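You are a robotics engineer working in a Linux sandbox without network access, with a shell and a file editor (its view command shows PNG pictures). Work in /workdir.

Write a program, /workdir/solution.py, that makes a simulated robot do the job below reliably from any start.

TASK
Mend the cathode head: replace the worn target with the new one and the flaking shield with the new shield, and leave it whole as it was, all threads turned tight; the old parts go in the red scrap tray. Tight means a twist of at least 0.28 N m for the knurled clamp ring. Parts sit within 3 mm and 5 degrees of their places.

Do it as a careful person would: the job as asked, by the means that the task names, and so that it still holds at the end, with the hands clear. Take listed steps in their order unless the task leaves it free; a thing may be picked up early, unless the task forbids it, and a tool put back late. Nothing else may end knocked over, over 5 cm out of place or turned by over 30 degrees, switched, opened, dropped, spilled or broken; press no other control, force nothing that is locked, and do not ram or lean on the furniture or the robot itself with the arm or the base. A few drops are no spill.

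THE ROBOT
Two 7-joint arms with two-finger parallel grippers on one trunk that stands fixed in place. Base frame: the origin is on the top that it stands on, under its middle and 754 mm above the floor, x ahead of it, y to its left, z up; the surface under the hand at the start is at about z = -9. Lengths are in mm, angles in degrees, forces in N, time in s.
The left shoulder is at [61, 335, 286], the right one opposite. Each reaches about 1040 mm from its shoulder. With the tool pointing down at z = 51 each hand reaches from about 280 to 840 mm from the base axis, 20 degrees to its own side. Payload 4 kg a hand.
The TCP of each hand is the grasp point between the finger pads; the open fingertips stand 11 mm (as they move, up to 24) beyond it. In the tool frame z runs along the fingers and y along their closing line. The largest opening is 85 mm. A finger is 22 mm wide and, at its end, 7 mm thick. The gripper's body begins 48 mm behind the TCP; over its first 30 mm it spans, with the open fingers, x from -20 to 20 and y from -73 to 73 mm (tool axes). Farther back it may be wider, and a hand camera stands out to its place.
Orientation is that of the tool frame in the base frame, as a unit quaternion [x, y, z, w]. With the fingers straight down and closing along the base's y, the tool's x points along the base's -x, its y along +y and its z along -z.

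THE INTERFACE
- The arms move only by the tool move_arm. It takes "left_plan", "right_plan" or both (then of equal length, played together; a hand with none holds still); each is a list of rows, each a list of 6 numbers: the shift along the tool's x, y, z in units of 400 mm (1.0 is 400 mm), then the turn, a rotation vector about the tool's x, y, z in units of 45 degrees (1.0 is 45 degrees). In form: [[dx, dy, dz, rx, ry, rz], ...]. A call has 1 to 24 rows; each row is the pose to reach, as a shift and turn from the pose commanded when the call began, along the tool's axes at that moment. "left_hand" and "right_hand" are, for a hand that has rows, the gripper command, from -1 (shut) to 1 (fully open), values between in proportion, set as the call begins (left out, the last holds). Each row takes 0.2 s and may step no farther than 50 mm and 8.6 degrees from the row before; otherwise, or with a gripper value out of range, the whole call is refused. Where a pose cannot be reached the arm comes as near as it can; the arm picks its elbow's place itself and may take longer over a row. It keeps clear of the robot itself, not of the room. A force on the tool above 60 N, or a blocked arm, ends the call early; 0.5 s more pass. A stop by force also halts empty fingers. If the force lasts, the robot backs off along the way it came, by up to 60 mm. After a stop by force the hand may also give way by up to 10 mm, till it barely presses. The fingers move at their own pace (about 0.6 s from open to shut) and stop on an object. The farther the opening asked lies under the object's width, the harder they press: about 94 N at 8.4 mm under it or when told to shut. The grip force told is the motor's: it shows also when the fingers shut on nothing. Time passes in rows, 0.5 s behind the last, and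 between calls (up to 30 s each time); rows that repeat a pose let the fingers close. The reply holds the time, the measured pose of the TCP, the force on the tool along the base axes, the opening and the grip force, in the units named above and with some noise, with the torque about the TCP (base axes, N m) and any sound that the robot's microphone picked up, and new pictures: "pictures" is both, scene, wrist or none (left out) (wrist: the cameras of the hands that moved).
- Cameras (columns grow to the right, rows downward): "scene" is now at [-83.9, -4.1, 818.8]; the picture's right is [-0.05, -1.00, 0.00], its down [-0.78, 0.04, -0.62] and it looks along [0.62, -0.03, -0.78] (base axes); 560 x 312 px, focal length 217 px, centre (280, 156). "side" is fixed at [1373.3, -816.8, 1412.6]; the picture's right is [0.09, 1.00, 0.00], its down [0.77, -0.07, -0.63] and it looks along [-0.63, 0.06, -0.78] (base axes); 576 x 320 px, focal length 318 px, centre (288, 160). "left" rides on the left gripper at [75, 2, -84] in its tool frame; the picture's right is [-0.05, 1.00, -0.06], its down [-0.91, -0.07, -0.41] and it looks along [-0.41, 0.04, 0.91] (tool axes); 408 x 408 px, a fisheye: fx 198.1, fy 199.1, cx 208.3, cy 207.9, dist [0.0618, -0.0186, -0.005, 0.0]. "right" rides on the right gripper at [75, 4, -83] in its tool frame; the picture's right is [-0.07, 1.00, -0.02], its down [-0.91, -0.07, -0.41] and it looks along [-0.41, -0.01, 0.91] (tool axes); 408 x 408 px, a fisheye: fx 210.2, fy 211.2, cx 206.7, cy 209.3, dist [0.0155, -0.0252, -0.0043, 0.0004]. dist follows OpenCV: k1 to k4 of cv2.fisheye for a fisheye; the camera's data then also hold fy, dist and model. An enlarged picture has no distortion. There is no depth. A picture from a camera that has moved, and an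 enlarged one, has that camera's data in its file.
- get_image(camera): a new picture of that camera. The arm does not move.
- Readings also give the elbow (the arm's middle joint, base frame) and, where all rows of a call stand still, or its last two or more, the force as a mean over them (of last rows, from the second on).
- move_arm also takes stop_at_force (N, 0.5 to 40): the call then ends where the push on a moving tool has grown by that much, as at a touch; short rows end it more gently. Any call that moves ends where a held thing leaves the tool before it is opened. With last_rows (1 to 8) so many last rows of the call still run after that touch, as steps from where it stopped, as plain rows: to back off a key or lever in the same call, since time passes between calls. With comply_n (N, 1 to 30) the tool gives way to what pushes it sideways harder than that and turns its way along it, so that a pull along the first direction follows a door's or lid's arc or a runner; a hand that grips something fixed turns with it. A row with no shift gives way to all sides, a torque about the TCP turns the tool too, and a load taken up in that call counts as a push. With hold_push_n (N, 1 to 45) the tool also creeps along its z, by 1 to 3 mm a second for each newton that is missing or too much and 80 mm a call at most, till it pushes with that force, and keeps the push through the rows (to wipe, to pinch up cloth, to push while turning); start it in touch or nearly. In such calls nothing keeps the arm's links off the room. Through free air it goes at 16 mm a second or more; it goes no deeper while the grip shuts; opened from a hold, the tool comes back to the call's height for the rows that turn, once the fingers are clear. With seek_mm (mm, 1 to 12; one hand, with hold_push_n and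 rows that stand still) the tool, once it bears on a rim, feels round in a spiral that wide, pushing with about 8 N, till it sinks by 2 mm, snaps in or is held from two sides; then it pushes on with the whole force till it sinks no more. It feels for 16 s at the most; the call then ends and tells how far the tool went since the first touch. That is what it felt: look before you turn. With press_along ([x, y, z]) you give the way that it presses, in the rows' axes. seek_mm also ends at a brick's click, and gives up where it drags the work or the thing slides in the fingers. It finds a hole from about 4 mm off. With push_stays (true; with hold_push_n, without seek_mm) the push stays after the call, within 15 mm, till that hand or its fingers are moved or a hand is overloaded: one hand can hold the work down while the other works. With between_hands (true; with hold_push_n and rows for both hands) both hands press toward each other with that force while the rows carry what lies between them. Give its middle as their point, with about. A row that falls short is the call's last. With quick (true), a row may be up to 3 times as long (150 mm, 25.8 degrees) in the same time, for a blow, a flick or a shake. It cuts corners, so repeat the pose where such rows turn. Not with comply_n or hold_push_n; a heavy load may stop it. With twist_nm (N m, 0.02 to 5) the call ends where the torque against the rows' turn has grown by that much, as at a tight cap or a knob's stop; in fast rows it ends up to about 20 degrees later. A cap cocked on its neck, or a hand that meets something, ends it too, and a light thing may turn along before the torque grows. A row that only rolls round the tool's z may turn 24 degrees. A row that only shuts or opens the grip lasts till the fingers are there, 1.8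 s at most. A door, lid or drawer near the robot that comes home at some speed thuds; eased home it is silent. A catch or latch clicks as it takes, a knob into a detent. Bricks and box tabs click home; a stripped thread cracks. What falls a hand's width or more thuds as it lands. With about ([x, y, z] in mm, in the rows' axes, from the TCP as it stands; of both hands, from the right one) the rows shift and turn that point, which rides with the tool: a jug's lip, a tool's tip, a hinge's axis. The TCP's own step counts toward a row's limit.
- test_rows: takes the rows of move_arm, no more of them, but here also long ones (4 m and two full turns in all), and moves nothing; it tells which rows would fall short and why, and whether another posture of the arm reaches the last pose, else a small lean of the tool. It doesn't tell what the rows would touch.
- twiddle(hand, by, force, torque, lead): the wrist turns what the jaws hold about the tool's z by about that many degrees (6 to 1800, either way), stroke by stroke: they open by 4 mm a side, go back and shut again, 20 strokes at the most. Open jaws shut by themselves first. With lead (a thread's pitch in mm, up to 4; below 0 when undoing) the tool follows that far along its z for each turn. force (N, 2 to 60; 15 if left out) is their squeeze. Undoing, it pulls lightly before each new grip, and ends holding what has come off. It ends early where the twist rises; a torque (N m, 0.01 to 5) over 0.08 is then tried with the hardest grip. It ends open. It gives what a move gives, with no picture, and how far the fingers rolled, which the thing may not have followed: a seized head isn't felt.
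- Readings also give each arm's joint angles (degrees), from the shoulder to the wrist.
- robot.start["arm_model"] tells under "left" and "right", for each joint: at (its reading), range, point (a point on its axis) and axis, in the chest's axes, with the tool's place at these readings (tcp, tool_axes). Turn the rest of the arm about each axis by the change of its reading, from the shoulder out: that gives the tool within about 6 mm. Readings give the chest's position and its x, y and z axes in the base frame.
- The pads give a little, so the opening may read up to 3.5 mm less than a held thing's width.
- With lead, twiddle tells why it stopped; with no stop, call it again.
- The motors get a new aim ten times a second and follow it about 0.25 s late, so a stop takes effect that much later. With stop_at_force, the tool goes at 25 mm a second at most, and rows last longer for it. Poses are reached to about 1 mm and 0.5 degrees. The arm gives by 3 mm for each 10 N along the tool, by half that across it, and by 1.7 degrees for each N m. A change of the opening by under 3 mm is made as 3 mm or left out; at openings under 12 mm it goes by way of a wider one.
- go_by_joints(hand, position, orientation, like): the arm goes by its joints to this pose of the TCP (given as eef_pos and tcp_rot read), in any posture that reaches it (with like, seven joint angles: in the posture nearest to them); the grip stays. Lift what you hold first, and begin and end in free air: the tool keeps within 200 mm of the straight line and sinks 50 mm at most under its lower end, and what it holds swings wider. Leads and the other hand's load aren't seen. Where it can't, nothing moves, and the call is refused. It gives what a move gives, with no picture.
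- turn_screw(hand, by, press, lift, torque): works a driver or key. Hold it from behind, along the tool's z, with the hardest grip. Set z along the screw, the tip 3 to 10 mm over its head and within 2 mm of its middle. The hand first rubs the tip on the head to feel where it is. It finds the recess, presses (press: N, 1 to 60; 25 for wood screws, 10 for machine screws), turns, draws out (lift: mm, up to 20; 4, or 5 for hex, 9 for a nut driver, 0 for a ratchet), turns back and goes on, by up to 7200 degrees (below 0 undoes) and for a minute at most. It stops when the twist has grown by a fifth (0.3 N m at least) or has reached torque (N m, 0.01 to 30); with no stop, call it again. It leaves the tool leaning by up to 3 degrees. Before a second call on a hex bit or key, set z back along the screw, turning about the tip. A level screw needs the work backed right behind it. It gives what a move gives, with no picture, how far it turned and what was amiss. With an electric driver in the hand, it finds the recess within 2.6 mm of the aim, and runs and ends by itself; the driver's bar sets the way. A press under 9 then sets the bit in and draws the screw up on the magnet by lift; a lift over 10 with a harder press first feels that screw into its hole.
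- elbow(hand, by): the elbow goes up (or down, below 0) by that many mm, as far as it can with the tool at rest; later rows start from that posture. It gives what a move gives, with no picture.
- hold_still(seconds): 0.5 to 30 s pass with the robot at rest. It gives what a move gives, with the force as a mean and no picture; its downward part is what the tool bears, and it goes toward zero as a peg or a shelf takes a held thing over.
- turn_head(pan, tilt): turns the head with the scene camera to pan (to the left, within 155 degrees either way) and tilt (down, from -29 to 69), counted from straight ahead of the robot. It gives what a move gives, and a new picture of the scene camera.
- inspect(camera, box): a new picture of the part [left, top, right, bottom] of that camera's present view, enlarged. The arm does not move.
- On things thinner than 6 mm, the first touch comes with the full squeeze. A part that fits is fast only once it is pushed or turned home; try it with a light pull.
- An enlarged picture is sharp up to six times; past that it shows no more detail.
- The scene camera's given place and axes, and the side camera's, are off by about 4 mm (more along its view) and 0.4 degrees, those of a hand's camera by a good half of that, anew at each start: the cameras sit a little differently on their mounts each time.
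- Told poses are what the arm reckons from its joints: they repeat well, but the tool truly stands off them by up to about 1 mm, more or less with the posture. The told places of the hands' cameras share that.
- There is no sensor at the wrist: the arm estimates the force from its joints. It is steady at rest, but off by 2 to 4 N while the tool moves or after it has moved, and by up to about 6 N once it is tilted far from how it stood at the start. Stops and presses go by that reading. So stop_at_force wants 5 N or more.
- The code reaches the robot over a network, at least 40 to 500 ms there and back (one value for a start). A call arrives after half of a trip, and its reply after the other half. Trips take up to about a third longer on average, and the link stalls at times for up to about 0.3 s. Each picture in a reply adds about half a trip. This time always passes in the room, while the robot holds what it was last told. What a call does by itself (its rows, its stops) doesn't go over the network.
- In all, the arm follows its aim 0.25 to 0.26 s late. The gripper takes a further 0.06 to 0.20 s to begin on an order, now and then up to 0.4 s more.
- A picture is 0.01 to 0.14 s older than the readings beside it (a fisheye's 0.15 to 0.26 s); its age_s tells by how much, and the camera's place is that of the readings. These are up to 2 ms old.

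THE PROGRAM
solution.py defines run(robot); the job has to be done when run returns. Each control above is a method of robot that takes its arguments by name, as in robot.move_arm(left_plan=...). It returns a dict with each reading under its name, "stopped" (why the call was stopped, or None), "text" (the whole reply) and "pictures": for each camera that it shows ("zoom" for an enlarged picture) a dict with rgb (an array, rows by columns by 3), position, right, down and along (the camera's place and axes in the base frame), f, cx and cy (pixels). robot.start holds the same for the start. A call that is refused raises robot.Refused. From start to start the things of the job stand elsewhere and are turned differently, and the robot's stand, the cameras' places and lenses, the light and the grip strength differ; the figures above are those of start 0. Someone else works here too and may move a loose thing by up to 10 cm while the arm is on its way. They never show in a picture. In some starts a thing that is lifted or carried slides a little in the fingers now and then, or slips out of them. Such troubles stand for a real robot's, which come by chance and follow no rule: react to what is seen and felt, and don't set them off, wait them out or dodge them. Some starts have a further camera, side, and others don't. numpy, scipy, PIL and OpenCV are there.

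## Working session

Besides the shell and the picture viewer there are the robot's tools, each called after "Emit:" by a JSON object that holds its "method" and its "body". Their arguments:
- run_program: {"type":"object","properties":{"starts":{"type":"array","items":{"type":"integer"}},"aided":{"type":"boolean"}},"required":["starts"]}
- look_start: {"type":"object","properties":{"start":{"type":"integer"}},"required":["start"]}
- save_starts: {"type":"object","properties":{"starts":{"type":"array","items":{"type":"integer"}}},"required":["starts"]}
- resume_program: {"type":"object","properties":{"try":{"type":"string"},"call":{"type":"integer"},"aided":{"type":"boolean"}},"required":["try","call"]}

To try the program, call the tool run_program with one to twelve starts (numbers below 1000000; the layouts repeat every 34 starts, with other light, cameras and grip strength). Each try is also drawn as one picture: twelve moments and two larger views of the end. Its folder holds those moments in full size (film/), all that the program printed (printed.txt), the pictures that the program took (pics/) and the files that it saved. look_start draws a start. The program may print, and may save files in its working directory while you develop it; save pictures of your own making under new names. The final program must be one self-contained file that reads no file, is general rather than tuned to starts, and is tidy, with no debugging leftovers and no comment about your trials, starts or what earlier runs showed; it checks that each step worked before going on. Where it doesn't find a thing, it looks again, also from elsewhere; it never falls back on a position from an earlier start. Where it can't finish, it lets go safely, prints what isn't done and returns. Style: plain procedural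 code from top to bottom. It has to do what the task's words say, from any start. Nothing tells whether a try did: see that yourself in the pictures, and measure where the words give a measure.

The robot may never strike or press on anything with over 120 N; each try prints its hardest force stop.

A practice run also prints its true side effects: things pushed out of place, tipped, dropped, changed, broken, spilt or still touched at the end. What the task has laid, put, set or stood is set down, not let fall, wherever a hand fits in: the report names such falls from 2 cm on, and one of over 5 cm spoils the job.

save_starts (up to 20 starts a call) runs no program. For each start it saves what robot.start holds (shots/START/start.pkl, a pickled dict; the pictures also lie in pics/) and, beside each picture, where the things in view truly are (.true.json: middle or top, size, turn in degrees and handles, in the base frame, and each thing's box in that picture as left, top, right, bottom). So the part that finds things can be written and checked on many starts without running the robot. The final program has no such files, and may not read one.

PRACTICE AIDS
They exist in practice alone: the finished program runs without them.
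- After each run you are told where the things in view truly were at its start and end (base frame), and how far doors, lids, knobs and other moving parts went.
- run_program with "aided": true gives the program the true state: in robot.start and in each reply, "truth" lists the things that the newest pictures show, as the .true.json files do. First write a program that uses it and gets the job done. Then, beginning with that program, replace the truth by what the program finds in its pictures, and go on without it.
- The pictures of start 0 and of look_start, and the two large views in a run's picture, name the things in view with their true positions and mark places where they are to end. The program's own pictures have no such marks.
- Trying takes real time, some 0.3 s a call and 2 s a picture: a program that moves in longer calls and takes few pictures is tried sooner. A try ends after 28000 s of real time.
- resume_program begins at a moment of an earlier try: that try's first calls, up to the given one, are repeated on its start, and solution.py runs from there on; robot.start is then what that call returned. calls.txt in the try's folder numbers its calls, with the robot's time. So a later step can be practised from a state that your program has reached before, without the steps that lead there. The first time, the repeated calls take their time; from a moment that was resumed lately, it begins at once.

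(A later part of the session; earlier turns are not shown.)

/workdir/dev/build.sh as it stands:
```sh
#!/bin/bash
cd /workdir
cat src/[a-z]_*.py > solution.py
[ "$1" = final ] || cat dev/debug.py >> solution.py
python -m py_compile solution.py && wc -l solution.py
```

```bash
cd /workdir && cat src/c_look.py src/d_plan.py
```

```text
# Heights over the flange at scale 1: of each part's top in its place, and of the post's rim.
SEATS = {"flaking shield": 45.1, "new shield": 45.1, "clamp ring": 40.1, "worn target": 37.0, "new target": 37.0}
POST_TOP, POST_RADIUS, BOARD_THICKNESS, TRAY_FLOOR, TRAY_RIM = 28.0, 21.0, 8.5, 4.0, 20.0


def begin(robot):
    start = robot.start
    W.clear()
    W.update(robot=robot, reply=start, parked=set(), lens={}, mount={}, shoulder={}, aim={}, trim={}, at={},
             scale=1.0, balance=np.ones(3), floor=0.0, hand=None, held=None, surveys=0, heard="", twist=0.0,
             mounted={"flaking shield", "clamp ring", "worn target"}, clinging={"clamp ring"}, unseen=set())
    for hand in HANDS:
        p, R = W["aim"][hand] = pose(hand)
        joints = np.array(start["arm_model"][hand]["point"], float)
        W["shoulder"][hand] = np.array(start["chest position"], float) + flat(joints[0]) + joints[1][2] * UP
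        lens = W["lens"][hand] = start["pictures"][hand]
        W["mount"][hand] = (R.T @ (lens["position"] - p), R.T @ axes_of(lens))


def loose_parts(but):
    return sorted(set(W["at"]) - W["mounted"] - {"head", but})


def top_of(name):
    return W["at"][name][0]


def record(name, top, axis):
    W["at"][name] = (top, axis)
    W["unseen"].discard(name)
    if name == "head":
        W["at"].update({part: (top + axis * SEATS[part] * W["scale"], axis) for part in W["mounted"]})


def on_board(name, place):
    """Where a part's top is when it stands on the board at this place."""
    return flat(place) + (W["floor"] + shape(name, "height")) * UP


def survey():
    """Enlarged pictures of the bench from the scene camera, which looks another way each time."""
    for hand in HANDS:
        park(hand)
    pan, tilt = ((-8, 56), (4, 52), (-24, 60), (18, 58))[W["surveys"] % 4]
    W["surveys"] += 1
    W["lens"]["scene"] = note(W["robot"].turn_head(pan=pan, tilt=tilt))["pictures"]["scene"]
    rows, columns = W["lens"]["scene"]["rgb"].shape[:2]
    boxes = [np.array([u, v, u + 1 / 3, v + 1 / 3]) * [columns, rows, columns, rows]
             for v in (0.08, 0.33, 0.58) for u in (0.2, 0.47)]
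    pictures = [W["robot"].inspect(camera="scene", box=box.astype(int).tolist())["pictures"]["zoom"] for box in boxes]
    if not W["trim"]:
        pixels = np.concatenate([picture["rgb"][::4, ::4].reshape(-1, 3) for picture in pictures])
        white = np.median(pixels[pixels.min(1) >= np.percentile(pixels.min(1), 80)], 0)
        W["balance"] = white.mean() / white
    return [view_of(picture, "scene") for picture in pictures]


def trays_in(views, near, reach):
    heights = [W["floor"], W["floor"] + TRAY_RIM]
    return [box for thin in (True, False) for box in patches(views, "red", near, reach, heights, 2.5, thin)
            if 58 < box["half"][0] < 115 and 40 < box["half"][1] < 85]


def likeliest_place(views, name):
    """Where the scene camera most likely shows this part standing, as (merit, top), in a list of one or none."""
    near, axes = on_board(name, W["board"]["middle"]), cone(UP, 0 if name == "head" else 12)
    places = [(quality - max(outside(W["board"], top), 0) / 700, top) for view in views
              for top, axis, quality in recognise(view, name, (near, UP), grid(520, 3.0), axes, 3.0, 0.4)
              if abs(top[2] - near[2]) < 30 and axis[2] > 0.85 and (name == "head" or apart(top, top_of("head")) > 85)]
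    return sorted(places, key=lambda place: -place[0])[:1]


def find_kit():
    """A first, rough idea of where the board, the head, the tray and the new parts are."""
    for _ in range(4):
        views = survey()
        boards = patches(views, "blue", 600 * heading(0), 850, [W["floor"]], 4.0)
        boards = [box for box in boards if 200 < box["half"][0] < 550 and 90 < box["half"][1] < 260]
        if not boards:
            continue
        W["board"], heads = boards[0], []
        for W["scale"] in (0.94, 0.98, 1.02, 1.06):
            heads += [(merit, top, W["scale"]) for merit, top in likeliest_place(views, "head")]
        trays = trays_in(views, W["board"]["middle"], 500)
        if not heads or not trays:
            continue
        W["tray"] = trays[0]
        _, top, W["scale"] = max(heads, key=lambda f: f[0])
        record("head", top, UP)
        for name in ("new target", "new shield"):
            for _, place in likeliest_place(views, name):
                record(name, place, UP)
            W["unseen"].add(name)
        return
    raise Stuck("the head or the scrap tray is nowhere to be seen")


def close_up(hand, point, radius):
    """An enlarged picture from a hand's camera of the ball of this radius round the point."""
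    (p, R), (offset, axes), lens = pose(hand), W["mount"][hand], W["lens"][hand]
    q = (point - p - R @ offset) @ R @ axes
    off = np.arctan2(np.hypot(q[0], q[1]), q[2])
    middle = [lens["cx"], lens["cy"]] + lens["f"] * unit(q[:2]) * off * np.polyval(np.r_[lens["dist"][::-1], 1], off ** 2)
    half = np.clip(lens["f"] * np.arctan2(radius, np.linalg.norm(q)), 34, 135)
    u, v = np.clip(middle, half + 25, lens["rgb"].shape[0] - half - 25)
    reply = W["robot"].inspect(camera=hand, box=[int(u - half), int(v - half), int(u + half), int(v + half)])
    return view_of(reply["pictures"]["zoom"], hand)


def from_afar(point, radius):
    """An enlarged picture from the scene camera of the ball of this radius round the point."""
    lens = W["lens"]["scene"]
    q = (point - lens["position"]) @ axes_of(lens)
    half = max(lens["f"] * radius / q[2], 26)
    middle = q[:2] / q[2] * lens["f"] + [lens["cx"], lens["cy"]]
    u, v = np.clip(middle, half, np.array(lens["rgb"].shape[1::-1]) - half)
    reply = W["robot"].inspect(camera="scene", box=[int(u - half), int(v - half), int(u + half), int(v + half)])
    return view_of(reply["pictures"]["zoom"], "scene")


def still_there(hand, name):
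    """Whether the scene camera, or else the hand's, shows a part where it was last seen."""
    top, axis = W["at"][name]
    for look in (lambda: from_afar(top, 70), lambda: close_up(hand, top, 55)):
        if any(apart(f[0], top) < 16 for f in recognise(look(), name, (top, axis), grid(15, 3.0), axis[None], 3.0, 0.4)):
            return True
    return False


def may_lie(name, top, axis, slack):
    """Whether a part could rest so: on something, askew only where it is propped, and not inside the post or a part."""
    middle = middle_of(name, top, axis)
    from_head, by_tray = apart(middle, top_of("head")), outside(W["tray"], middle) < 25
    over = middle[2] - half_height(name, axis) - W["floor"]
    highest = 58 if from_head < 45 else 20 if from_head < 100 or by_tray else 0
    lowest = 44 * W["scale"] if "target" in name and from_head < 20 else -BOARD_THICKNESS - slack
    nearest = min([np.linalg.norm(middle - middle_of(other, *W["at"][other])) for other in loose_parts(name)] + [99])
    propped = from_head < 100 or by_tray or nearest < 55 or outside(W["board"], middle) > -25
    askew = abs(wrap(4 * angle(axis, UP))) / 4 > 18
    return lowest - 9 * (axis[2] > 0) < over < highest + slack and nearest > 18 and (propped or not askew)


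def spot_in(view, name, guess, reach):
    """Records the part's pose if the picture shows it within reach of the guess."""
    slack = 6 + 0.03 * np.linalg.norm(guess[0] - view["p"]) + 22 * (W["hand"] not in W["trim"])
    if name == "head":
        found = [f for f in recognise(view, name, guess, grid(reach, 3.0), UP[None], 3.0, 0.3)
                 if -slack < f[0][2] - on_board(name, f[0])[2] < slack + 12]
    else:
        step, least = (2.5, 0.55) if reach < 60 else (3.0, 0.62)
        found = [f for f in recognise(view, name, guess, grid(reach, step), cone(guess[1], 24), step, least)
                 if may_lie(name, f[0], f[1], slack)]
    if found:
        record(name, *found[0][:2])
    return bool(found)


def spot(hand, name, reach):
    view = close_up(hand, middle_of(name, *W["at"][name]), reach + shape(name, "radius") + shape(name, "height") / 3)
    return spot_in(view, name, W["at"][name], reach)


def spot_tumbled(hand, view, name, place):
    """Looks closely wherever a wide picture hints at the part, lying any way up. Its far rim tells which way it leans."""
    def poses_near(view, top, reach, least):
        found = recognise(view, name, (top, UP), grid(reach, 3.0), cone(UP, 180), 3.0, least)
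        return [f for f in found if may_lie(name, f[0], f[1], 25)]

    rims = [(SHAPES[name]["radius"], depth, 0, 1) for depth in (0, SHAPES[name]["height"])]
    hints = [f for shift in grid(140, 70.0) for f in poses_near(view, place + shift + 7 * UP, 50, 0.42)[:1]]
    for top, axis, _ in sorted(hints, key=lambda f: -f[2])[:3]:
        closer, found = close_up(hand, middle_of(name, top, axis), shape(name, "radius") + 30), []
        for top, axis, quality in poses_near(closer, top + (UP - axis) * shape(name, "height") / 2, 18, 0.6):
            sign = np.sign(axis @ (closer["p"] - top))
            face = top - (sign < 0) * shape(name, "height") * axis
            found.append((quality + confirmed(closer, rims, face, sign * axis), top, axis))
        if found:
            record(name, *max(found, key=lambda f: f[0])[1:])
            return True
    return False


def rise(hand):
    """Takes the hand straight up till it is over all that stands on the board."""
    p = W["aim"][hand][0]
    if p[2] < W["floor"] + 95:
        go(hand, flat(p) + (W["floor"] + 100) * UP, step=15)


def look_down_on(hand, point, side=0):
    """Aims the hand's camera at the point from high up: from above it, or aslant from one side or the other."""
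    rise(hand)
    outward = bearing(point - shoulder(hand))
    aside = heading(outward + side * (135 if apart(point, shoulder(hand)) > 420 else 45)) * 300 * abs(side)
    p = high_over(hand, point + aside - 50 * heading(outward))
    R = frame(bearing(p - shoulder(hand)))
    for _ in range(3):
        R = turn(swing(R[:, 2], unit(point - p - R @ W["mount"][hand][0]))) @ R
    go(hand, p, R, rest=3)


def sight(hand, name):
    """Finds a thing from high up: where it was last seen, or else lying any way up, anywhere on or round the board."""
    board, places = W["board"], []
    if name in W["at"]:
        look_down_on(hand, top_of(name))
        if spot(hand, name, 40) or spot(hand, name, 130):
            return
        places = [flat(top_of(name))]
    places += [board["middle"] + along * heading(board["bearing"]) + across * heading(board["bearing"] + 90)
               for along in (0, -240, 240) for across in (0, -240, 240)]
    for place in sorted(places, key=lambda place: apart(place, places[0])):
        top = on_board(name, place)
        for side in (0, 1, -1):
            look_down_on(hand, top, side)
            view = close_up(hand, top, 165 + shape(name, "radius"))
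            if spot_in(view, name, (top, UP), 175) and spot(hand, name, 20):
                return
            if name != "head" and spot_tumbled(hand, view, name, top):
                return
    raise Stuck(f"the {name} is nowhere to be seen")


def sight_tray(hand):
    for side in (0, 0, 1, -1):
        look_down_on(hand, W["tray"]["middle"], side)
        trays = trays_in([close_up(hand, W["tray"]["middle"], 215)], W["tray"]["middle"], 260)
        if trays:
            W["tray"] = trays[0]
            return
        W["tray"] = (trays_in(survey(), W["board"]["middle"], 600) + [W["tray"]])[0]
    raise Stuck("the scrap tray is nowhere to be seen")


def calibrate(hand):
    """Finds the size of the parts and the true place of a hand's camera from the flange's seal, and feels its height."""
    sight(hand, "head")
    azimuth, flange, sights = bearing(top_of("head") - shoulder(hand)), SHAPES["head"]["faces"][0], []
    for back, height, roll in ((70, 220, 0), (12, 100, -110), (12, 100, 110), (12, 100, 0)):
        place = on_board("head", top_of("head")) - back * heading(azimuth) + height * UP
        go(hand, place, frame(azimuth + roll), width=85, rest=4)
        view = close_up(hand, top_of("head"), 92)
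        if not spot_in(view, "head", W["at"]["head"], 20):
            raise Setback("the head is no longer where it was seen")
        sights.append((view, trace(view, flange[2], *W["at"]["head"], 1.0)))
    start, scale = top_of("head"), W["scale"]

    def residuals(x):
        errors = [misfit(trimmed(v, x[:6]), edges, start + x[6:9], UP, scale * (1 + x[9] / 100)) for v, edges in sights]
        return np.concatenate(errors), 0.02

    x = np.zeros(10)
    for tolerance in (8.0, 3.0, 1.0, 0.5):
        x = solve(residuals, x, np.array([3, 3, 4, 0.3, 0.3, 0.3, 30, 30, 30, 6.0]), tolerance)
    if np.percentile(np.abs(residuals(x)[0]), 90) > 0.8:
        raise Setback("the views of the head disagree")
    white = np.median(face_pixels(view, flange, start[None], UP[None], 24)[0], 0)
    top, W["scale"] = start + x[6:9], scale * (1 + x[9] / 100)
    edge = top - 59 * W["scale"] * heading(azimuth) + tip(0) * UP
    go(hand, edge + 70 * UP, width=0, rest=2)
    go(hand, edge + 24 * UP, step=20)
    if not go(hand, edge - 26 * UP, step=2, stop_at_force=6):
        raise Setback("the flange was not felt")
    higher = pose(hand)[0][2] - edge[2]
    W["trim"][hand] = np.r_[x[:3] + higher * UP @ view["R"], x[3:6]]
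    W["balance"] = W["balance"] * white.mean() / white
    W["floor"] = top[2] + higher - shape("head", "height")
    record("head", top + higher * UP, UP)
    rise(hand)


def persist(step, *arguments):
    """Does a step, and does it anew after a setback."""
    for _ in range(6):
        try:
            return step(*arguments)
        except Setback as setback:
            reason = str(setback)
            print("Trying again:", reason)
    raise Stuck(reason)


def use(hand):
    """Makes this the working hand, with the other one out of the way."""
    park(partner(hand))
    W["hand"] = hand
    if hand not in W["trim"]:
        persist(calibrate, hand)
    return hand


# How far under a part's top the pads' line crosses its axis, and how far the fingertips reach on from there.
GRIPS = {"flaking shield": (14.0, 12.0), "new shield": (12.0, 12.0), "clamp ring": (7.5, 8.0),
         "worn target": (3.0, 3.5), "new target": (3.0, 3.5)}
PLAY = 13.0


def hand_points(width):
    """Points on the outside of the fingers, the gripper and the camera, in the tool's axes."""
    w, end = width / 2, tip(width)
    layers = [(11, w, end), (11, w + 7, end), (11, w, end - 15), (11, w + 12, end - 15), (12, w + 18, end - 30),
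              (20, w + 8, end - 40), (20, w + 28, end - 40), (20, w + 33, -35), (20, 66, -50), (20, 30, -50)]
    points = [(x * half, side * y, z) for half, y, z in layers for x in (-1, -0.5, 0, 0.5, 1) for side in (-1, 1)]
    return np.array(points + [(x, y, -68) for x in (-42, 42, 70, 100) for y in (-25, 0, 25)], float)


def gaps(points, without, doubt=0.0):
    """How far each point lies beside, and how far above, each known thing; the last two are the board and the bench.
    A part that is no longer seen in its place may be as far off as doubt."""
    floor = W["floor"]
    posts = [(top_of("head") + POST_TOP * W["scale"] * UP, POST_RADIUS * W["scale"])]
    for name, (top, axis) in W["at"].items():
        if name != without:
            radius = np.hypot(shape(name, "radius"), shape(name, "height") * np.hypot(axis[0], axis[1]) / 2)
            posts.append((middle_of(name, top, axis) + half_height(name, axis) * UP, radius + doubt * (name in W["unseen"])))
    beside = [np.hypot(points[:, 0] - top[0], points[:, 1] - top[1]) - radius for top, radius in posts]
    beside += [np.abs(outside(W["tray"], points) + 2) - 3, outside(W["board"], points) - 4, np.full(len(points), -99.0)]
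    tops = [top[2] for top, _ in posts] + [floor + TRAY_RIM, floor, floor - BOARD_THICKNESS]
    return np.array(beside), points[:, 2] - np.array(tops)[:, None]


def awkwardness(hand, name, p, R):
    """The cost of a pose of the hand round a part: out of reach, rolled far, or near other things."""
    width, length, roll = 2 * shape(name, "radius"), np.linalg.norm(to_wrist(hand, p, R)), abs(roll_of(hand, p, R))
    beside, above = gaps(p + np.vstack([hand_points(width), hand_points(width + PLAY)]) @ R.T, name)
    room = np.maximum(beside, 4 * above).min()
    strain = max(length - REACH[1] + 3, REACH[0] + 3 - length, 0)
    return 60 * (strain > 0) + strain + roll / 12 + max(roll - 135, 0) + max(roll - 165, 0) * 5 + max(8 - room, 0) * 2 + max(-room, 0) * 8


def grip_pose(name, top, axis, R):
    """The pose, turned from R as little as may be, in which the fingers close across a part."""
    depth, beyond = np.array(GRIPS[name]) * W["scale"]
    half, middle = shape(name, "height") / 2, middle_of(name, top, axis)
    R = turn(swing(R[:, 1], unit(R[:, 1] - axis * (axis @ R[:, 1])))) @ R
    end_on, side_on = -axis @ R[:, 2], abs(axis @ R[:, 0])
    tips = middle + axis * (half - depth) * np.clip(2 * end_on, -1, 1) + max(beyond, 9 * side_on) * R[:, 2]
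    if abs(end_on) > 0.5:
        near_end = axis * np.sign(end_on)
        tips = tips + near_end * max(3.7 + 11 * side_on - half - (tips - middle) @ near_end, 0)
    return tips - tip(2 * shape(name, "radius")) * R[:, 2], R


def pitch_of(axis):
    """How far the hand leans from a part's axis, which is given in the tool's axes."""
    return float(np.degrees(np.arctan2(axis[0], -axis[2])))


def tilt_cost(name, goal, tilt):
    """The cost of letting a part go while it is tilted by so much. On the board it may be turned up in two goes."""
    if tilt < 0.5:
        return 0.0
    if goal == "head":
        return 200 + tilt
    if goal == "tray":
        return 2 + min(tilt, 180 - tilt, abs(tilt - 90) + 8) * shape(name, "height") / 25
    if tilt < np.degrees(np.arctan2(2 * shape(name, "radius"), shape(name, "height"))) - 22:
        return 2 + 0.4 * tilt
    return 50 + 2 * abs(tilt - 90) if abs(tilt - 90) < 6 else 200 + tilt


def plan_placing(hand, name, held, goal, top):
    """The cost and the pose of the best way to put a held part where its top would be if it stood upright."""
    pitch, best = pitch_of(held[1]), (np.inf,)
    upright = turn(swing(turn([0, pitch, 0]) @ held[1], -UP)) @ turn([0, pitch, 0])
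    leans = [lean for lean in [wrap(pitch + 90 * k) for k in range(4)] + list(range(-35, 56, 5)) if -36 <= lean <= 58]
    for cost, lean, roll in sorted((tilt_cost(name, goal, abs(wrap(pitch - lean))) + abs(roll) / 12, lean, roll)
                                   for lean in leans for roll in range(-120, 121, 15)):
        if cost < best[0]:
            R = frame(bearing(top - shoulder(hand)) + roll, lean - pitch) @ upright
            p = top + (half_height(name, R @ held[1]) - shape(name, "height")) * UP - R @ middle_of(name, *held)
            cost += awkwardness(hand, name, p + 5 * (lean != wrap(pitch)) * UP, R) - abs(roll) / 12
            best = min(best, (cost, p, R), key=lambda choice: choice[0])
    return best


def plan_grip(hand, name, goal):
    """The cost and the pose of the best grip on a part that is to go on the head, in the tray or on the board."""
    (top, axis), place, onward, choices = W["at"][name], place_for(hand, name, goal), {}, []
    if name in W["clinging"]:
        return 10 * apart(top, shoulder(hand)), *grip_pose(name, top, UP, frame(bearing(top - shoulder(partner(hand)))))
    for lean in range(-33, 58, 3):
        for roll in range(-165, 166, 15):
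            p, R = grip_pose(name, top, axis, frame(bearing(top - shoulder(hand)) + roll, lean))
            choices.append((awkwardness(hand, name, p, R) + abs(lean) / 20, p, R))
    best = (np.inf,)
    for cost, p, R in sorted(choices, key=lambda choice: choice[0]):
        pitch = 3 * round(pitch_of(R.T @ axis) / 3)
        cost += min(abs(pitch) * 5 / shape(name, "height"), 20)
        if cost < best[0]:
            if pitch not in onward:
                onward[pitch] = plan_placing(hand, name, (R.T @ (top - p), R.T @ axis), goal, place)[0]
            best = min(best, (cost + onward[pitch], p, R), key=lambda choice: choice[0])
    return best


def route(hand, p, R, width):
    """Poses that lead to this one, or to just above it, over what stands in the way; a load is carried low."""
    start, points, name = W["aim"][hand], hand_points(opening(hand)), None
    poses = [start] + line(hand, p, R, 14.0 if W["held"] else 28.0)
    if width is not None:
        points = np.vstack([points, hand_points(width)])
    if W["held"]:
        name, top, axis = W["held"]
        rim = top + np.vstack([spokes(axis, 12), np.zeros(3)]) * shape(name, "radius")
        points = np.vstack([points, rim, rim - axis * shape(name, "height")])
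    heights = []
    for k, (q, Q) in enumerate(poses):
        beside, above = gaps(q + points @ Q.T, name, 100 * bool(W["held"]))
        lift = max(9 - above[beside < 14].min(), 16 - above[-2].min())
        heights.append(q[2] + (lift if W["held"] and 0 < k < len(poses) - 1 else max(lift, 0)))
    count = np.arange(len(poses))
    heights = (np.array(heights) - (14 if W["held"] else 30) * np.abs(count[:, None] - count)).max(1)
    poses = [(flat(q) + z * UP, within_reach(hand, flat(q) + z * UP, Q)) for (q, Q), z in zip(poses, heights)]
    return line(hand, *poses[0], 12.0) + poses[1:] + poses[-1:] * 4


def travel(hand, p, R, width=None):
    stopped = play(hand, route(hand, p, R, width), width)
    if not stopped and wound_up(hand):
        rise(hand)
        park(hand)
        stopped = play(hand, route(hand, p, R, width), width)
    return stopped


def room_round(places, name):
    """How far a part at each of these places would be from the nearest other one."""
    return np.min([np.linalg.norm((places - top)[:, :2], axis=1) - shape(other, "radius")
                   for other, (top, _) in W["at"].items() if other != name], 0) - shape(name, "radius")


def place_in_tray(hand, name):
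    """The first part goes to the tray's far end, so that the leaning hand has room for the second."""
    places = on_board(name, W["tray"]["middle"]) + TRAY_FLOOR * UP + grid(90, 3.0)
    far = np.linalg.norm((places - shoulder(hand))[:, :2], axis=1)
    merit = np.minimum(-outside(W["tray"], places) - shape(name, "radius"), 19) - 0.4 * np.maximum(far - 965, 0)
    merit += np.minimum(room_round(places, name), 10) + 0.3 * np.minimum(room_round(places, name), 36)
    if name == "flaking shield":
        merit += 0.05 * far + 0.15 * np.abs((places - W["tray"]["middle"]) @ heading(W["tray"]["bearing"]))
    else:
        merit -= 0.05 * far
    return places[merit.argmax()]


def place_aside(hand, name):
    """A free place on the board, near the head and in easy reach."""
    places = on_board(name, top_of("head")) + grid(320, 8.0)
    far = np.linalg.norm((places - shoulder(hand))[:, :2], axis=1)
    room = np.minimum(room_round(places, name), outside(W["tray"], places) - shape(name, "radius"))
    merit = np.minimum(room, 55) + np.minimum(-outside(W["board"], places), 85) * 0.8
    merit -= 0.1 * np.linalg.norm(places - top_of("head"), axis=1) + np.maximum(far - 690, 0) + np.maximum(290 - far, 0)
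    return places[merit.argmax()]


def seat_of(name):
    return top_of("head") + W["at"]["head"][1] * SEATS[name] * W["scale"]


def place_for(hand, name, goal):
    return seat_of(name) if goal == "head" else place_in_tray(hand, name) if goal == "tray" else place_aside(hand, name)
```

```bash
cd /workdir && cat src/e_handle.py src/f_ring.py src/g_run.py
```

```text
def held_pose(hand):
    (p, R), (_, top, axis) = pose(hand), W["held"]
    return p + R @ top, R @ axis


def check_hold(hand):
    name = W["held"][0]
    if W["reply"][hand + "_grip_force"] < 8 or abs(opening(hand) - 2 * shape(name, "radius")) > 3.6:
        record(name, on_board(name, held_pose(hand)[0]), UP)
        record("head", *W["at"]["head"])
        W["held"] = None
        fingers(hand, 2 * shape(name, "radius") + PLAY)
        raise Setback(f"the {name} is not in the fingers")


def measure_hold(hand):
    """Looks how the part sits in the fingers."""
    check_hold(hand)
    name, guess, (p, R) = W["held"][0], held_pose(hand), pose(hand)
    view = close_up(hand, guess[0], shape(name, "radius") + (14 if guess[1][2] > 0 else 45))
    axes = np.array([turn(R[:, 1] * pitch) @ guess[1] for pitch in range(-40, 41, 8)])
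    for top, axis, _ in recognise(view, name, guess, grid(18, 2.0) @ R[:, [0, 2, 1]].T, axes, 2.0, 0.5):
        if abs((top - p) @ R[:, 1]) < 4 and abs(axis @ R[:, 1]) < 0.2 and np.linalg.norm(top - guess[0]) < 25:
            W["held"] = (name, R.T @ (top - p), R.T @ axis)
            return True
    return False


def ease(hand, p, R, point=np.zeros(3), step=8.0, **options):
    """Moves so that this point of the tool arrives truly, making up for what the arm is off its aim by just now."""
    (p0, R0), (p1, R1) = W["aim"][hand], pose(hand)
    return go(hand, p + flat(p0 + R0 @ point - p1 - R1 @ point), R, step, **options)


def clear_of(name, p, R, margin):
    """From a grip on the part, the place above it where the fingertips clear it by this margin."""
    lowest = p[2] + (hand_points(2 * shape(name, "radius")) @ R[2]).min()
    highest = middle_of(name, *W["at"][name])[2] + half_height(name, W["at"][name][1])
    return p + unit(UP - R[:, 1] * R[2, 1]) * (highest - lowest + margin)


def locate(name):
    """Looks where a part is now, and first for the others that may have been moved."""
    for other in sorted(W["unseen"] - {name}):
        sight(W["hand"], other)
    if name not in W["mounted"]:
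        sight(W["hand"], name)
    elif np.linalg.norm(pose(W["hand"])[0] - top_of(name)) > 150 or not spot(W["hand"], "head", 12):
        sight(W["hand"], "head")


def choose_hand(name, goal):
    return min((plan_grip(hand, name, goal)[0] + 25 * (hand != W["hand"]), hand) for hand in HANDS)


def fetch(hand, name, goal):
    """Takes hold of a part, in a grip that suits where it is to go, and lifts it clear."""
    width = 2 * shape(name, "radius")
    if hand != W["hand"]:
        use(hand)
        locate(name)
    for _ in range(5):
        (top, axis), (_, p, R) = W["at"][name], plan_grip(hand, name, goal)
        travel(hand, clear_of(name, p, R, 22), R, width + PLAY)
        if not spot(hand, name, 16) and angle(axis, UP) < 18:
            locate(name)
        elif np.linalg.norm(top_of(name) - top) < 7 and angle(W["at"][name][1], axis) < 8:
            break
    else:
        raise Setback(f"the {name} could not be made out from close by")
    top, axis = W["at"][name]
    axis = UP if angle(axis, UP) < 8 else axis
    p, R = grip_pose(name, top, axis, R)
    go(hand, clear_of(name, p, R, 5), R, step=8)
    if ease(hand, p, R, step=4, stop_at_force=8) and np.linalg.norm(pose(hand)[0] - p) > 2.5:
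        W["unseen"].update(loose_parts(name))
        raise Setback(f"the fingers met something on the way to the {name}")
    fingers(hand, width - (7.5 if "shield" in name else 5.0))
    p, R = pose(hand)
    W["held"] = (name, R.T @ (top - p) * [1, 0, 1], R.T @ axis)
    check_hold(hand)
    if name in W["clinging"]:
        pull_off(hand, name)
    elif name in W["mounted"]:
        draw_off(hand, name)
    else:
        go(hand, W["aim"][hand][0] + 16 * UP, step=8, rest=2)
    measure_hold(hand)


def draw_off(hand, name):
    """Lifts a part off the head, rocking it under a light pull if it clings, and sees that the head stays behind."""
    (start, R), low = W["aim"][hand], pose(hand)[0][2]
    rocks = [(0, 0)] + [(0, 2.5), (0, -2.5), (2.5, 0), (-2.5, 0), (0, 5), (0, -5), (5, 0), (-5, 0)] * ("shield" in name)
    for x, y in rocks:
        go(hand, start + 5 * UP, turn(x * np.cross(UP, R[:, 1]) + y * R[:, 1]) @ R, step=2, rest=3, lag=9)
        if pose(hand)[0][2] > low + 3.5:
            break
    caught = go(hand, start + 12 * UP, R, step=2, rest=2, stop_at_force=10)
    check_hold(hand)
    if caught or (spot(hand, "head", 12) and top_of("head")[2] > on_board("head", start)[2] + 4):
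        go(hand, start, R, step=2)
        release(hand)
        W["clinging"].add(name)
        raise Setback(f"the {name} still holds on to the head")
    W["mounted"].discard(name)
    go(hand, start + (shape(name, "height") + 4) * UP, step=6, rest=2)


def pin_head(hand):
    """Leaves the shut fingers pressing on the flange beside the shield. Gives the places on their way out."""
    choices = []
    for aside in range(-20, 21, 10):
        azimuth = bearing(top_of("head") - shoulder(hand)) + aside
        point = top_of("head") - (shape("flaking shield", "radius") + 12) * heading(azimuth) + 4 * UP
        R = frame(azimuth, 38) @ turn([0, 0, -90 if hand == "left" else 90])
        R = within_reach(hand, point - tip(0) * R[:, 2], R)
        p = point - tip(0) * R[:, 2]
        room = np.maximum(*gaps(p + hand_points(0)[40:] @ R.T, "flaking shield")).min()
        choices.append((min(room, 10) - abs(aside) / 20, p, R))
    _, p, R = max(choices, key=lambda choice: choice[0])
    away = p - 130 * R[:, 2] + 30 * UP
    go(hand, away + 120 * UP, R, width=0)
    go(hand, away, R, step=25)
    go(hand, p - 12 * R[:, 2] + 8 * UP, R, step=15, rest=2)
    go(hand, p + 6 * UP, R, step=4, rest=1)
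    go(hand, p - 10 * UP, R, step=2, stop_at_force=6)
    play(hand, [W["aim"][hand]] * 6, hold_push_n=42, push_stays=True, press_along=(-R[2]).tolist())
    return [p + 14 * UP] * 3 + [away]


def pull_off(hand, name):
    """Pulls harder and harder on a part that clings, while the other hand holds the head down."""
    fingers(hand, 2 * shape(name, "radius") - 12)
    way_out = pin_head(partner(hand))
    (start, R), W["heard"] = W["aim"][hand], ""
    for height in range(6, 25, 3):
        rocks = [(start + height * UP, turn(1.5 * heading(90 * k)) @ R) for k in range(5)]
        if play(hand, rocks + [(start + height * UP, R)] * 2, lag=30) or "pop" in W["heard"]:
            break
    loose = "pop" in W["heard"] or pose(hand)[0][2] > start[2] + 22
    go(hand, start + 24 * loose * UP, R, step=3)
    for place in way_out:
        go(partner(hand), place, step=8, rest=2)
    park(partner(hand))
    check_hold(hand)
    if not loose:
        release(hand)
        raise Setback(f"the {name} still holds on to the head")
    W["clinging"].discard(name)
    W["mounted"].discard(name)
    go(hand, start + (shape(name, "height") + 4) * UP, step=6, rest=2)


def release(hand):
    name = W["held"][0]
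    record(name, *held_pose(hand))
    W["held"] = None
    fingers(hand, 2 * shape(name, "radius") + PLAY - 3)
    go(hand, clear_of(name, *W["aim"][hand], 24), step=9, rest=3)


def mind_the_way(hand, place):
    """Looks whether the taller loose parts near the way to the place still stand where they did."""
    way = np.linspace(held_pose(hand)[0], place, 12)
    for name in loose_parts(W["held"][0]):
        if shape(name, "height") > 14 and min(apart(p, top_of(name)) for p in way) < 165 and not still_there(hand, name):
            W["unseen"].add(name)


def carry(hand, goal, place):
    """Brings the held part over its place. Gives the pose in which it would stand there."""
    if apart(held_pose(hand)[0], place) > 15:
        mind_the_way(hand, place)
    for _ in range(3):
        name, *held = W["held"]
        _, p, R = plan_placing(hand, name, held, goal, place)
        stopped = travel(hand, p, R)
        measure_hold(hand)
        if not stopped and np.linalg.norm(W["held"][1] - held[0]) < 2 and angle(W["held"][2], held[1]) < 2:
            break
    return p, R


def move_part(name, goal):
    """Takes a part to the tray or to a free place on the board, lowers it till it is felt to stand, and lets go."""
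    hand = choose_hand(name, goal)[1]
    fetch(hand, name, goal)
    set_down(hand, goal)


def set_down(hand, goal):
    p, R = carry(hand, goal, place_for(hand, W["held"][0], goal))
    go(hand, p - 18 * UP, R, step=2.5, stop_at_force=6)
    check_hold(hand)
    release(hand)


def in_tray(name):
    middle = middle_of(name, *W["at"][name])
    over = middle[2] - half_height(name, W["at"][name][1]) - W["floor"]
    return outside(W["tray"], middle) < -8 and over < TRAY_RIM - 5


def scrap(name):
    """Puts an old part in the tray, and looks that it lies there."""
    for _ in range(5):
        sight_tray(W["hand"])
        locate(name)
        if in_tray(name):
            return
        move_part(name, "board" if name in W["clinging"] else "tray")
    raise Stuck(f"the {name} won't stay in the tray")


def seat_error(hand, name):
    """Looks how far a part on the head stands over its place, how far beside it, and how much it is tilted."""
    view = close_up(hand, top_of("head") + 10 * UP, 76)
    if not spot_in(view, "head", W["at"]["head"], 14):
        raise Setback("the head is no longer where it was seen")
    place, shifts = seat_of(name), np.vstack([grid(6, 1.5) + z * UP for z in (0, 4, 8, 12)])
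    found = [f for f in recognise(view, name, (place, UP), shifts, UP[None], 2.0)
             if apart(f[0], place) < 9 and -3 < f[0][2] - place[2] < 16]
    if not found:
        raise Setback(f"the {name} is not seen on the head")
    top, axis, _ = found[0]
    record(name, top, axis)
    return top[2] - place[2], apart(top, place), angle(axis, W["at"]["head"][1])


def lower_onto_head(hand, name, nudge):
    """Centres the held part over the post and lowers it till it bears. Tells how far over its place it stands."""
    for _ in range(4):
        head = top_of("head")
        carry(hand, "head", seat_of(name))
        if not (spot(hand, "head", 12) or spot(hand, "head", 120)):
            sight(hand, "head")
        elif apart(head, top_of("head")) < 4:
            break
    _, top, axis = W["held"]
    place, height, R = seat_of(name), shape(name, "height"), W["aim"][hand][1]
    R = turn(swing(R @ axis, UP)) @ R
    p, foot = place - R @ top, top - axis * height
    clear = (max([POST_TOP] + [SEATS[part] for part in W["mounted"]]) - SEATS[name]) * W["scale"] + height
    for gap in (5.5, 2.5):
        ease(hand, p + nudge + (clear + gap) * UP, R, foot, step=2)
    ease(hand, p + nudge - 5 * UP, R, foot, step=1.5, stop_at_force=6)
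    check_hold(hand)
    return held_pose(hand)[0][2] - place[2]


def mount(name, proud):
    """Puts a part on the head; it has found its way in once it stands less than proud over its place."""
    for _ in range(5):
        locate(name)
        cost, hand = choose_hand(name, "head")
        if cost < 60 and angle(W["at"][name][1], UP) < 40:
            break
        move_part(name, "board")
    fetch(hand, name, "head")
    for nudge in [0 * UP, 0 * UP] + [0.9 * heading(degrees) for degrees in (0, 120, 240)]:
        over = lower_onto_head(hand, name, nudge)
        if over < proud:
            break
    if over > proud + 2.5:
        set_down(hand, "board")
        raise Setback(f"the {name} did not find its way onto the head")
    release(hand)
    over, beside, tilt = seat_error(hand, name)
    if over > proud + 0.2 or beside > 2 or tilt > 2.5:
        raise Setback(f"the {name} does not sit in its place")
    W["mounted"].add(name)


# The thread's pitch in mm, a stroke in degrees, the twist that is aimed at and the least that counts as tight in N m.
PITCH, STROKE, TWIST, TIGHT = 1.0, 264.0, 0.65, 0.28


def ring_hand():
    """The hand that stands best straight over the head."""
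    def cost(hand):
        far = apart(top_of("head"), shoulder(hand))
        return far / 10 + max(far - 720, 238 - far, 0) * 10 + 15 * (hand != W["hand"])

    return use(min(HANDS, key=cost))


def ring_pose(hand, roll):
    return grip_pose("clamp ring", top_of("clamp ring"), UP, frame(bearing(top_of("head") - shoulder(hand)) + roll))


def straddle_ring(hand):
    """Brings the open fingers down on both sides of the ring."""
    locate("clamp ring")
    p, R = ring_pose(hand, 0)
    travel(hand, p + 40 * UP, R, 2 * shape("clamp ring", "radius") + PLAY)
    seat_error(hand, "clamp ring")
    p, R = ring_pose(hand, 0)
    go(hand, p + 21 * UP, R, step=8)
    if ease(hand, p, R, step=4, stop_at_force=8):
        rise(hand)
        raise Setback("the fingers met something on the way to the clamp ring")


def roll_by(hand, degrees, step, lead=0.0, rest=0, **options):
    """Rolls the tool clockwise as seen from above, going down by lead for each turn."""
    p, R = W["aim"][hand]
    turns = np.linspace(0, degrees, int(abs(degrees) / step) + 2)
    poses = [(p - UP * lead * a / 360, R @ turn([0, 0, a])) for a in turns]
    return play(hand, poses[:1] * 3 * ("hold_push_n" in options) + poses[1:] + poses[-1:] * rest, **options)


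def wind_back(hand, roll):
    """Opens the fingers and rolls to where a stroke begins. Tells how far the ring stands over its tight place."""
    fingers(hand, 2 * shape("clamp ring", "radius") + PLAY)
    roll_by(hand, roll_of(hand, *W["aim"][hand]) - roll, 22, rest=4)
    return seat_error(hand, "clamp ring")[0]


def clasp_ring(hand, roll, squeeze):
    """Shuts the fingers on the ring. Tells how hard this grip can press the head down without sliding."""
    ease(hand, *ring_pose(hand, roll))
    fingers(hand, 2 * shape("clamp ring", "radius") - squeeze)
    if abs(opening(hand) - 2 * shape("clamp ring", "radius")) > 3.6:
        fingers(hand, 2 * shape("clamp ring", "radius") + PLAY)
        raise Setback("the clamp ring is not in the fingers")
    return float(np.clip(0.3 * W["reply"][hand + "_grip_force"], 7, 20))


def unscrew_ring():
    """Turns the ring back, pressing the head down to break it loose, till it rises no more."""
    hand = ring_hand()
    straddle_ring(hand)
    over = wind_back(hand, -STROKE / 2)
    for _ in range(14):
        push = clasp_ring(hand, -STROKE / 2, 10)
        first = 24.0 * (over < 0.4)
        if first:
            roll_by(hand, -first, 3, hold_push_n=push)
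        roll_by(hand, first - STROKE, 18, PITCH)
        before, over = over, wind_back(hand, -STROKE / 2)
        if over > 1.5 and over - before < 0.35:
            break
    go(hand, W["aim"][hand][0] + 38 * UP, step=10)


def take_ring_off():
    if "clamp ring" in W["clinging"]:
        unscrew_ring()
        W["clinging"].discard("clamp ring")
    locate("clamp ring")
    move_part("clamp ring", "board")


def wring(hand, push):
    """Twists the clasped ring slowly, pressing the head down, and lets go. The torque drops by the twist it bore."""
    pressed = W["aim"][hand][0][2] - 0.5 * push
    go(hand, flat(W["aim"][hand][0]) + pressed * UP, step=3, rest=1, lag=12)
    if roll_by(hand, 20, 1, lag=12, twist_nm=TWIST):
        go(hand, flat(W["aim"][hand][0]) + pressed * UP, step=3, lag=12)
        roll_by(hand, 1.7, 1, rest=2, lag=12)
    strained = W["reply"][hand + "_torque"][2]
    fingers(hand, 2 * shape("clamp ring", "radius") + PLAY)
    twist = strained - W["reply"][hand + "_torque"][2]
    go(hand, W["aim"][hand][0] + 0.5 * push * UP)
    return twist


def tighten_ring():
    """Runs the ring down till it stops, then twists it slowly, with the head pressed down, till it is tight."""
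    hand, down, firm = ring_hand(), False, 0
    straddle_ring(hand)
    for _ in range(18):
        over = wind_back(hand, STROKE / 2)
        if down and over < 0.6:
            W["twist"] = wring(hand, clasp_ring(hand, STROKE / 2, 12))
            down, firm = W["twist"] > 0.12, firm + (W["twist"] > TIGHT)
            if W["twist"] > 1.5 * TIGHT or firm == 3:
                break
        else:
            push = clasp_ring(hand, STROKE / 2, 5)
            down = roll_by(hand, STROKE, 13.5, PITCH, hold_push_n=push, twist_nm=0.35) or over < 0.6
    go(hand, W["aim"][hand][0] + 42 * UP, step=10)
    if over > 0.6:
        raise Stuck("the clamp ring does not run down its thread")


def snap_shield():
    """Presses on the new shield with both fingertips, harder each time, till it is heard or seen to be home."""
    name, hand, width = "new shield", ring_hand(), 43 * W["scale"]
    locate(name)
    R = frame(bearing(top_of("head") - shoulder(hand)))
    travel(hand, top_of(name) + (tip(width) + 22) * UP, R, 70)
    seat_error(hand, name)
    touch, W["heard"] = top_of(name) + tip(width) * UP, ""
    go(hand, touch + 7 * UP, step=5, width=width, rest=2)
    ease(hand, touch - 5 * UP, R, step=2, stop_at_force=6)
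    for force, rock in ((24, 0), (45, 0), (45, 1.5)):
        if "snap" not in W["heard"]:
            p = W["aim"][hand][0]
            play(hand, [(p, turn(rock * heading(45 * k)) @ R) for k in range(9)] + [(p, R)], hold_push_n=force)
    go(hand, touch + 6 * UP, R, step=3)
    go(hand, touch + 22 * UP, step=6, width=70, rest=3)
    over, beside, tilt = seat_error(hand, name)
    if beside > 2 or tilt > 2.5 or over > 4:
        W["mounted"].discard(name)
        persist(mount, name, 4.0)
    if over > (1.2 if "snap" in W["heard"] else 0.7):
        raise Setback("the new shield has not snapped home")


def stand_back(hand):
    """Sets down what the hand still holds, lets go and takes the hand out of the way."""
    try:
        if W["held"] and hand == W["hand"]:
            set_down(hand, "board")
    except Setback as setback:
        print("While setting down:", setback)
    if W["reply"][hand + "_grip_force"] > 5:
        fingers(hand, opening(hand) + PLAY)
    rise(hand)
    park(hand)


def run(robot):
    begin(robot)
    steps = [("finding the kit", find_kit),
             ("measuring the head", ring_hand),
             ("scrapping the flaking shield", scrap, "flaking shield"),
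             ("taking the clamp ring off", take_ring_off),
             ("scrapping the worn target", scrap, "worn target"),
             ("putting the new target in", mount, "new target", 1.0),
             ("putting the clamp ring on", mount, "clamp ring", 5.0),
             ("tightening the clamp ring", tighten_ring),
             ("putting the new shield on", mount, "new shield", 4.0),
             ("pressing the new shield home", snap_shield),
             ("a last look at the flaking shield", scrap, "flaking shield"),
             ("a last look at the worn target", scrap, "worn target")]
    try:
        while steps:
            persist(*steps[0][1:])
            steps.pop(0)
        print(f"The new parts are on and the old ones in the tray. The clamp ring bore {W['twist']:.2f} N m.")
        if W["twist"] <= TIGHT:
            print("Not done for sure: tightening the clamp ring")
    except (Stuck, robot.Refused) as reason:
        print(f"Stopped because {reason}. Not done:", "; ".join(step[0] for step in steps))
    for hand in HANDS:
        stand_back(hand)
```

```bash
cd /workdir && cat dev/debug.py; cat dev/lg.sh; cat dev/ed.py; dev/build.sh
```

```text
# ---------------- development logging ----------------
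import pickle, time, traceback, copy
np.set_printoptions(suppress=True, linewidth=220, precision=2)
DBG = dict(calls=0, depth=0, truth={}, snaps={})
def _short(v):
    if isinstance(v, np.ndarray):
        if v.shape == (3, 3):
            l, a = lean_and_azimuth(v); return "R(az%.0f,lean%.1f)" % (a, np.linalg.norm(l))
        return str(v.round(2) if np.abs(v).max() > 1.01 else v.round(3)) if v.size < 12 else "arr"
    if isinstance(v, dict): return "view" if "rgb" in v else "{" + ",".join(_short(x) for x in v.values()) + "}"
    if isinstance(v, (list, tuple)): return "(" + ",".join(_short(x) for x in v[:4]) + ")"
    if isinstance(v, float): return "%.2f" % v
    if callable(v): return getattr(v, "__name__", "f")
    return str(v)[:110]
LOG = open("log.txt", "w")
JOINTS = open("joints.txt", "w")
_print = print
def print(*a):
    _print(*a); _print(*a, file=LOG, flush=True)
def _log(*a): _print("%4d %5.0f" % (DBG["calls"], W["reply"]["time_s"]), " " * DBG["depth"], *a, file=LOG, flush=True)
def _true(name):
    t = DBG["truth"].get({"head": "cathode head", "clamp ring": "knurled clamp ring"}.get(name, name))
    return "" if not t else "TRUE %s %s tilt %s yaw %s" % (t["centre"][:2], t["foot_top_z"], t.get("tilt"), t["yaw"])
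def _wrap(name, enter=False, after=None):
    f = globals()[name]
    def g(*a, **k):
        if enter: _log(">", name, *[_short(x) for x in a])
        DBG["depth"] += 1
        try: r = f(*a, **k)
        finally: DBG["depth"] -= 1
        if after: _log(name, *[_short(x[0] if isinstance(x, tuple) else x) for x in a], "->", _short(r), after(r, *a))
        return r
    g.__name__ = name
    globals()[name] = g
for _n in "fetch set_down move_part unscrew_ring tighten_ring sight release survey scrap mount take_ring_off snap_shield pull_off".split(): _wrap(_n, True)
_wrap("spot_in", after=lambda r, v, n, *a: (_short(top_of(n)) + " tilt %.1f " % angle(W["at"][n][1], UP) + " q %s " % DBG.get("q") if r else "") + _true(n))
_wrap("measure_hold", after=lambda r, h: _short(W["held"]) + " q %s w %.1f" % (DBG.get("q"), opening(h)))
_wrap("calibrate", after=lambda r, h: "trim %s scale %.4f floor %.1f bal %s" % (W["trim"][h], W["scale"], W["floor"], W["balance"]))
_wrap("find_kit", after=lambda r: "%s %s scale %s " % (_short(W["board"]), _short(W["tray"]), W["scale"]) + " ".join(n + _short(top_of(n)) for n in ("head", "new target", "new shield")))
_wrap("sight_tray", after=lambda r, h: _short(W["tray"]))
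for _n in "seat_error lower_onto_head plan_grip wring".split(): _wrap(_n, after=lambda *a: "")
_wrap("still_there", after=lambda r, h, n: "q %s %s " % (DBG.get("q"), _short(top_of(n))) + _true(n))
_wrap("spot_tumbled", after=lambda r, h, v, n, p: (_short(middle_of(n, *W["at"][n])) + _short(W["at"][n][1]) + " q %s " % DBG.get("q") if r else "") + _true(n))
_recognise = recognise
def recognise(*a, **k):
    r = _recognise(*a, **k); DBG["q"] = [round(x[2], 2) for x in r[:1]]; return r
class _Robot:
    def __init__(s, r): s.r = r; s.start = r.start; s.Refused = r.Refused
    def __getattr__(s, n):
        def call(**k):
            r = getattr(s.r, n)(**k); DBG["calls"] += 1
            for t in r.get("truth") or []: DBG["truth"][t["name"]] = t
            if n in ("move_arm", "go_by_joints"):
                h = k.get("hand") or ("left" if "left_plan" in k else "right")
                _print(DBG["calls"], h, r[h + "_joint angles"], r[h + "_eef_pos"], r[h + "_elbow"], "SHORT" if "out of reach" in r["text"] else "", file=JOINTS, flush=True)
            if n == "move_arm":
                h = "left" if "left_plan" in k else "right"
                o = {a: b for a, b in k.items() if not a.endswith("_plan")}
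                snd = [l for l in r["text"].split("\n") if "sound" in l.lower() or "heard" in l.lower()]
                if DBG.get("all") or r["stopped"] or snd or set(o) - {h + "_hand"} or (o and len(k[h + "_plan"]) == 1):
                    R = Rotation.from_quat(r[h + "_tcp_rot"]).as_matrix()
                    _log("  move", {a[:9]: _short(b) for a, b in o.items()}, r[h + "_eef_pos"], _short(R), "F", r[h + "_wrist_force"], "T", r[h + "_torque"][2], "w", r[h + "_gripper_width"], "g", r[h + "_grip_force"], (r["stopped"] or "")[:110], *snd)
            return r
        return call
_persist = persist
def persist(step, *a):
    if DBG["depth"] == 0 and step is not calibrate:
        DBG["n"] = DBG.get("n", 0) + 1
        if DBG["n"] < DBG.get("skip", 0): return
        DBG["snaps"][DBG["calls"]] = copy.deepcopy({k: v for k, v in W.items() if k not in ("robot", "reply", "lens")} | dict(n=DBG["n"], lens={h: {k: v for k, v in l.items() if k != "rgb"} for h, l in W["lens"].items()}))
    return _persist(step, *a)
_run = run
def run(robot):
    try: _run(_Robot(robot))
    except Exception: print(traceback.format_exc())
    _log("END cpu %.0f" % time.process_time())
    pickle.dump(DBG["snaps"], open("snaps.pkl", "wb"))
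#!/bin/bash
# usage: lg.sh run from to [exclude-regex]
r=/workdir/runs/${1/_/_start}
awk -v a=$2 -v b=$3 '($1+0>=a && $1+0<=b && $1 ~ /^[0-9]+$/){p=1} ($1 ~ /^[0-9]+$/ && ($1+0>b || $1+0<a)){p=0} p' $r/log.txt | grep -v "${4:-XXXX}" | sed 's/stopped in row/row/; s/(right hand)//; s/(left hand)//; s/spot_in view//; s/the force on the tool changed by as much as was asked.*now l[a-z]*/FORCE/; s/the torque grew by the amount asked.*/TWIST/; s/the force on the tool changed.*now l*/FORCE/; s/  */ /g; s/\[ /[/g' | cut -c1-${W:-190}
def rep(f,a,b,n=1):
    f='/workdir/'+f if '/' in f else __import__('glob').glob('/workdir/src/%s_*.py'%f)[0]
    s=open(f).read()
    assert s.count(a)>=1 and (n==0 or s.count(a)==n),(f,s.count(a),a[:70])
    open(f,'w').write(s.replace(a,b))
def fn(f,name,b):
    import re
    f=__import__('glob').glob('/workdir/src/%s_*.py'%f)[0]
    s=open(f).read()
    m=re.search(r'^def %s\(.*?(?=^\S|\Z)'%name,s,re.S|re.M); assert m,name
    open(f,'w').write(s[:m.start()]+(b.strip('\n')+'\n\n\n' if b else '')+s[m.end():])
1448 solution.py
```

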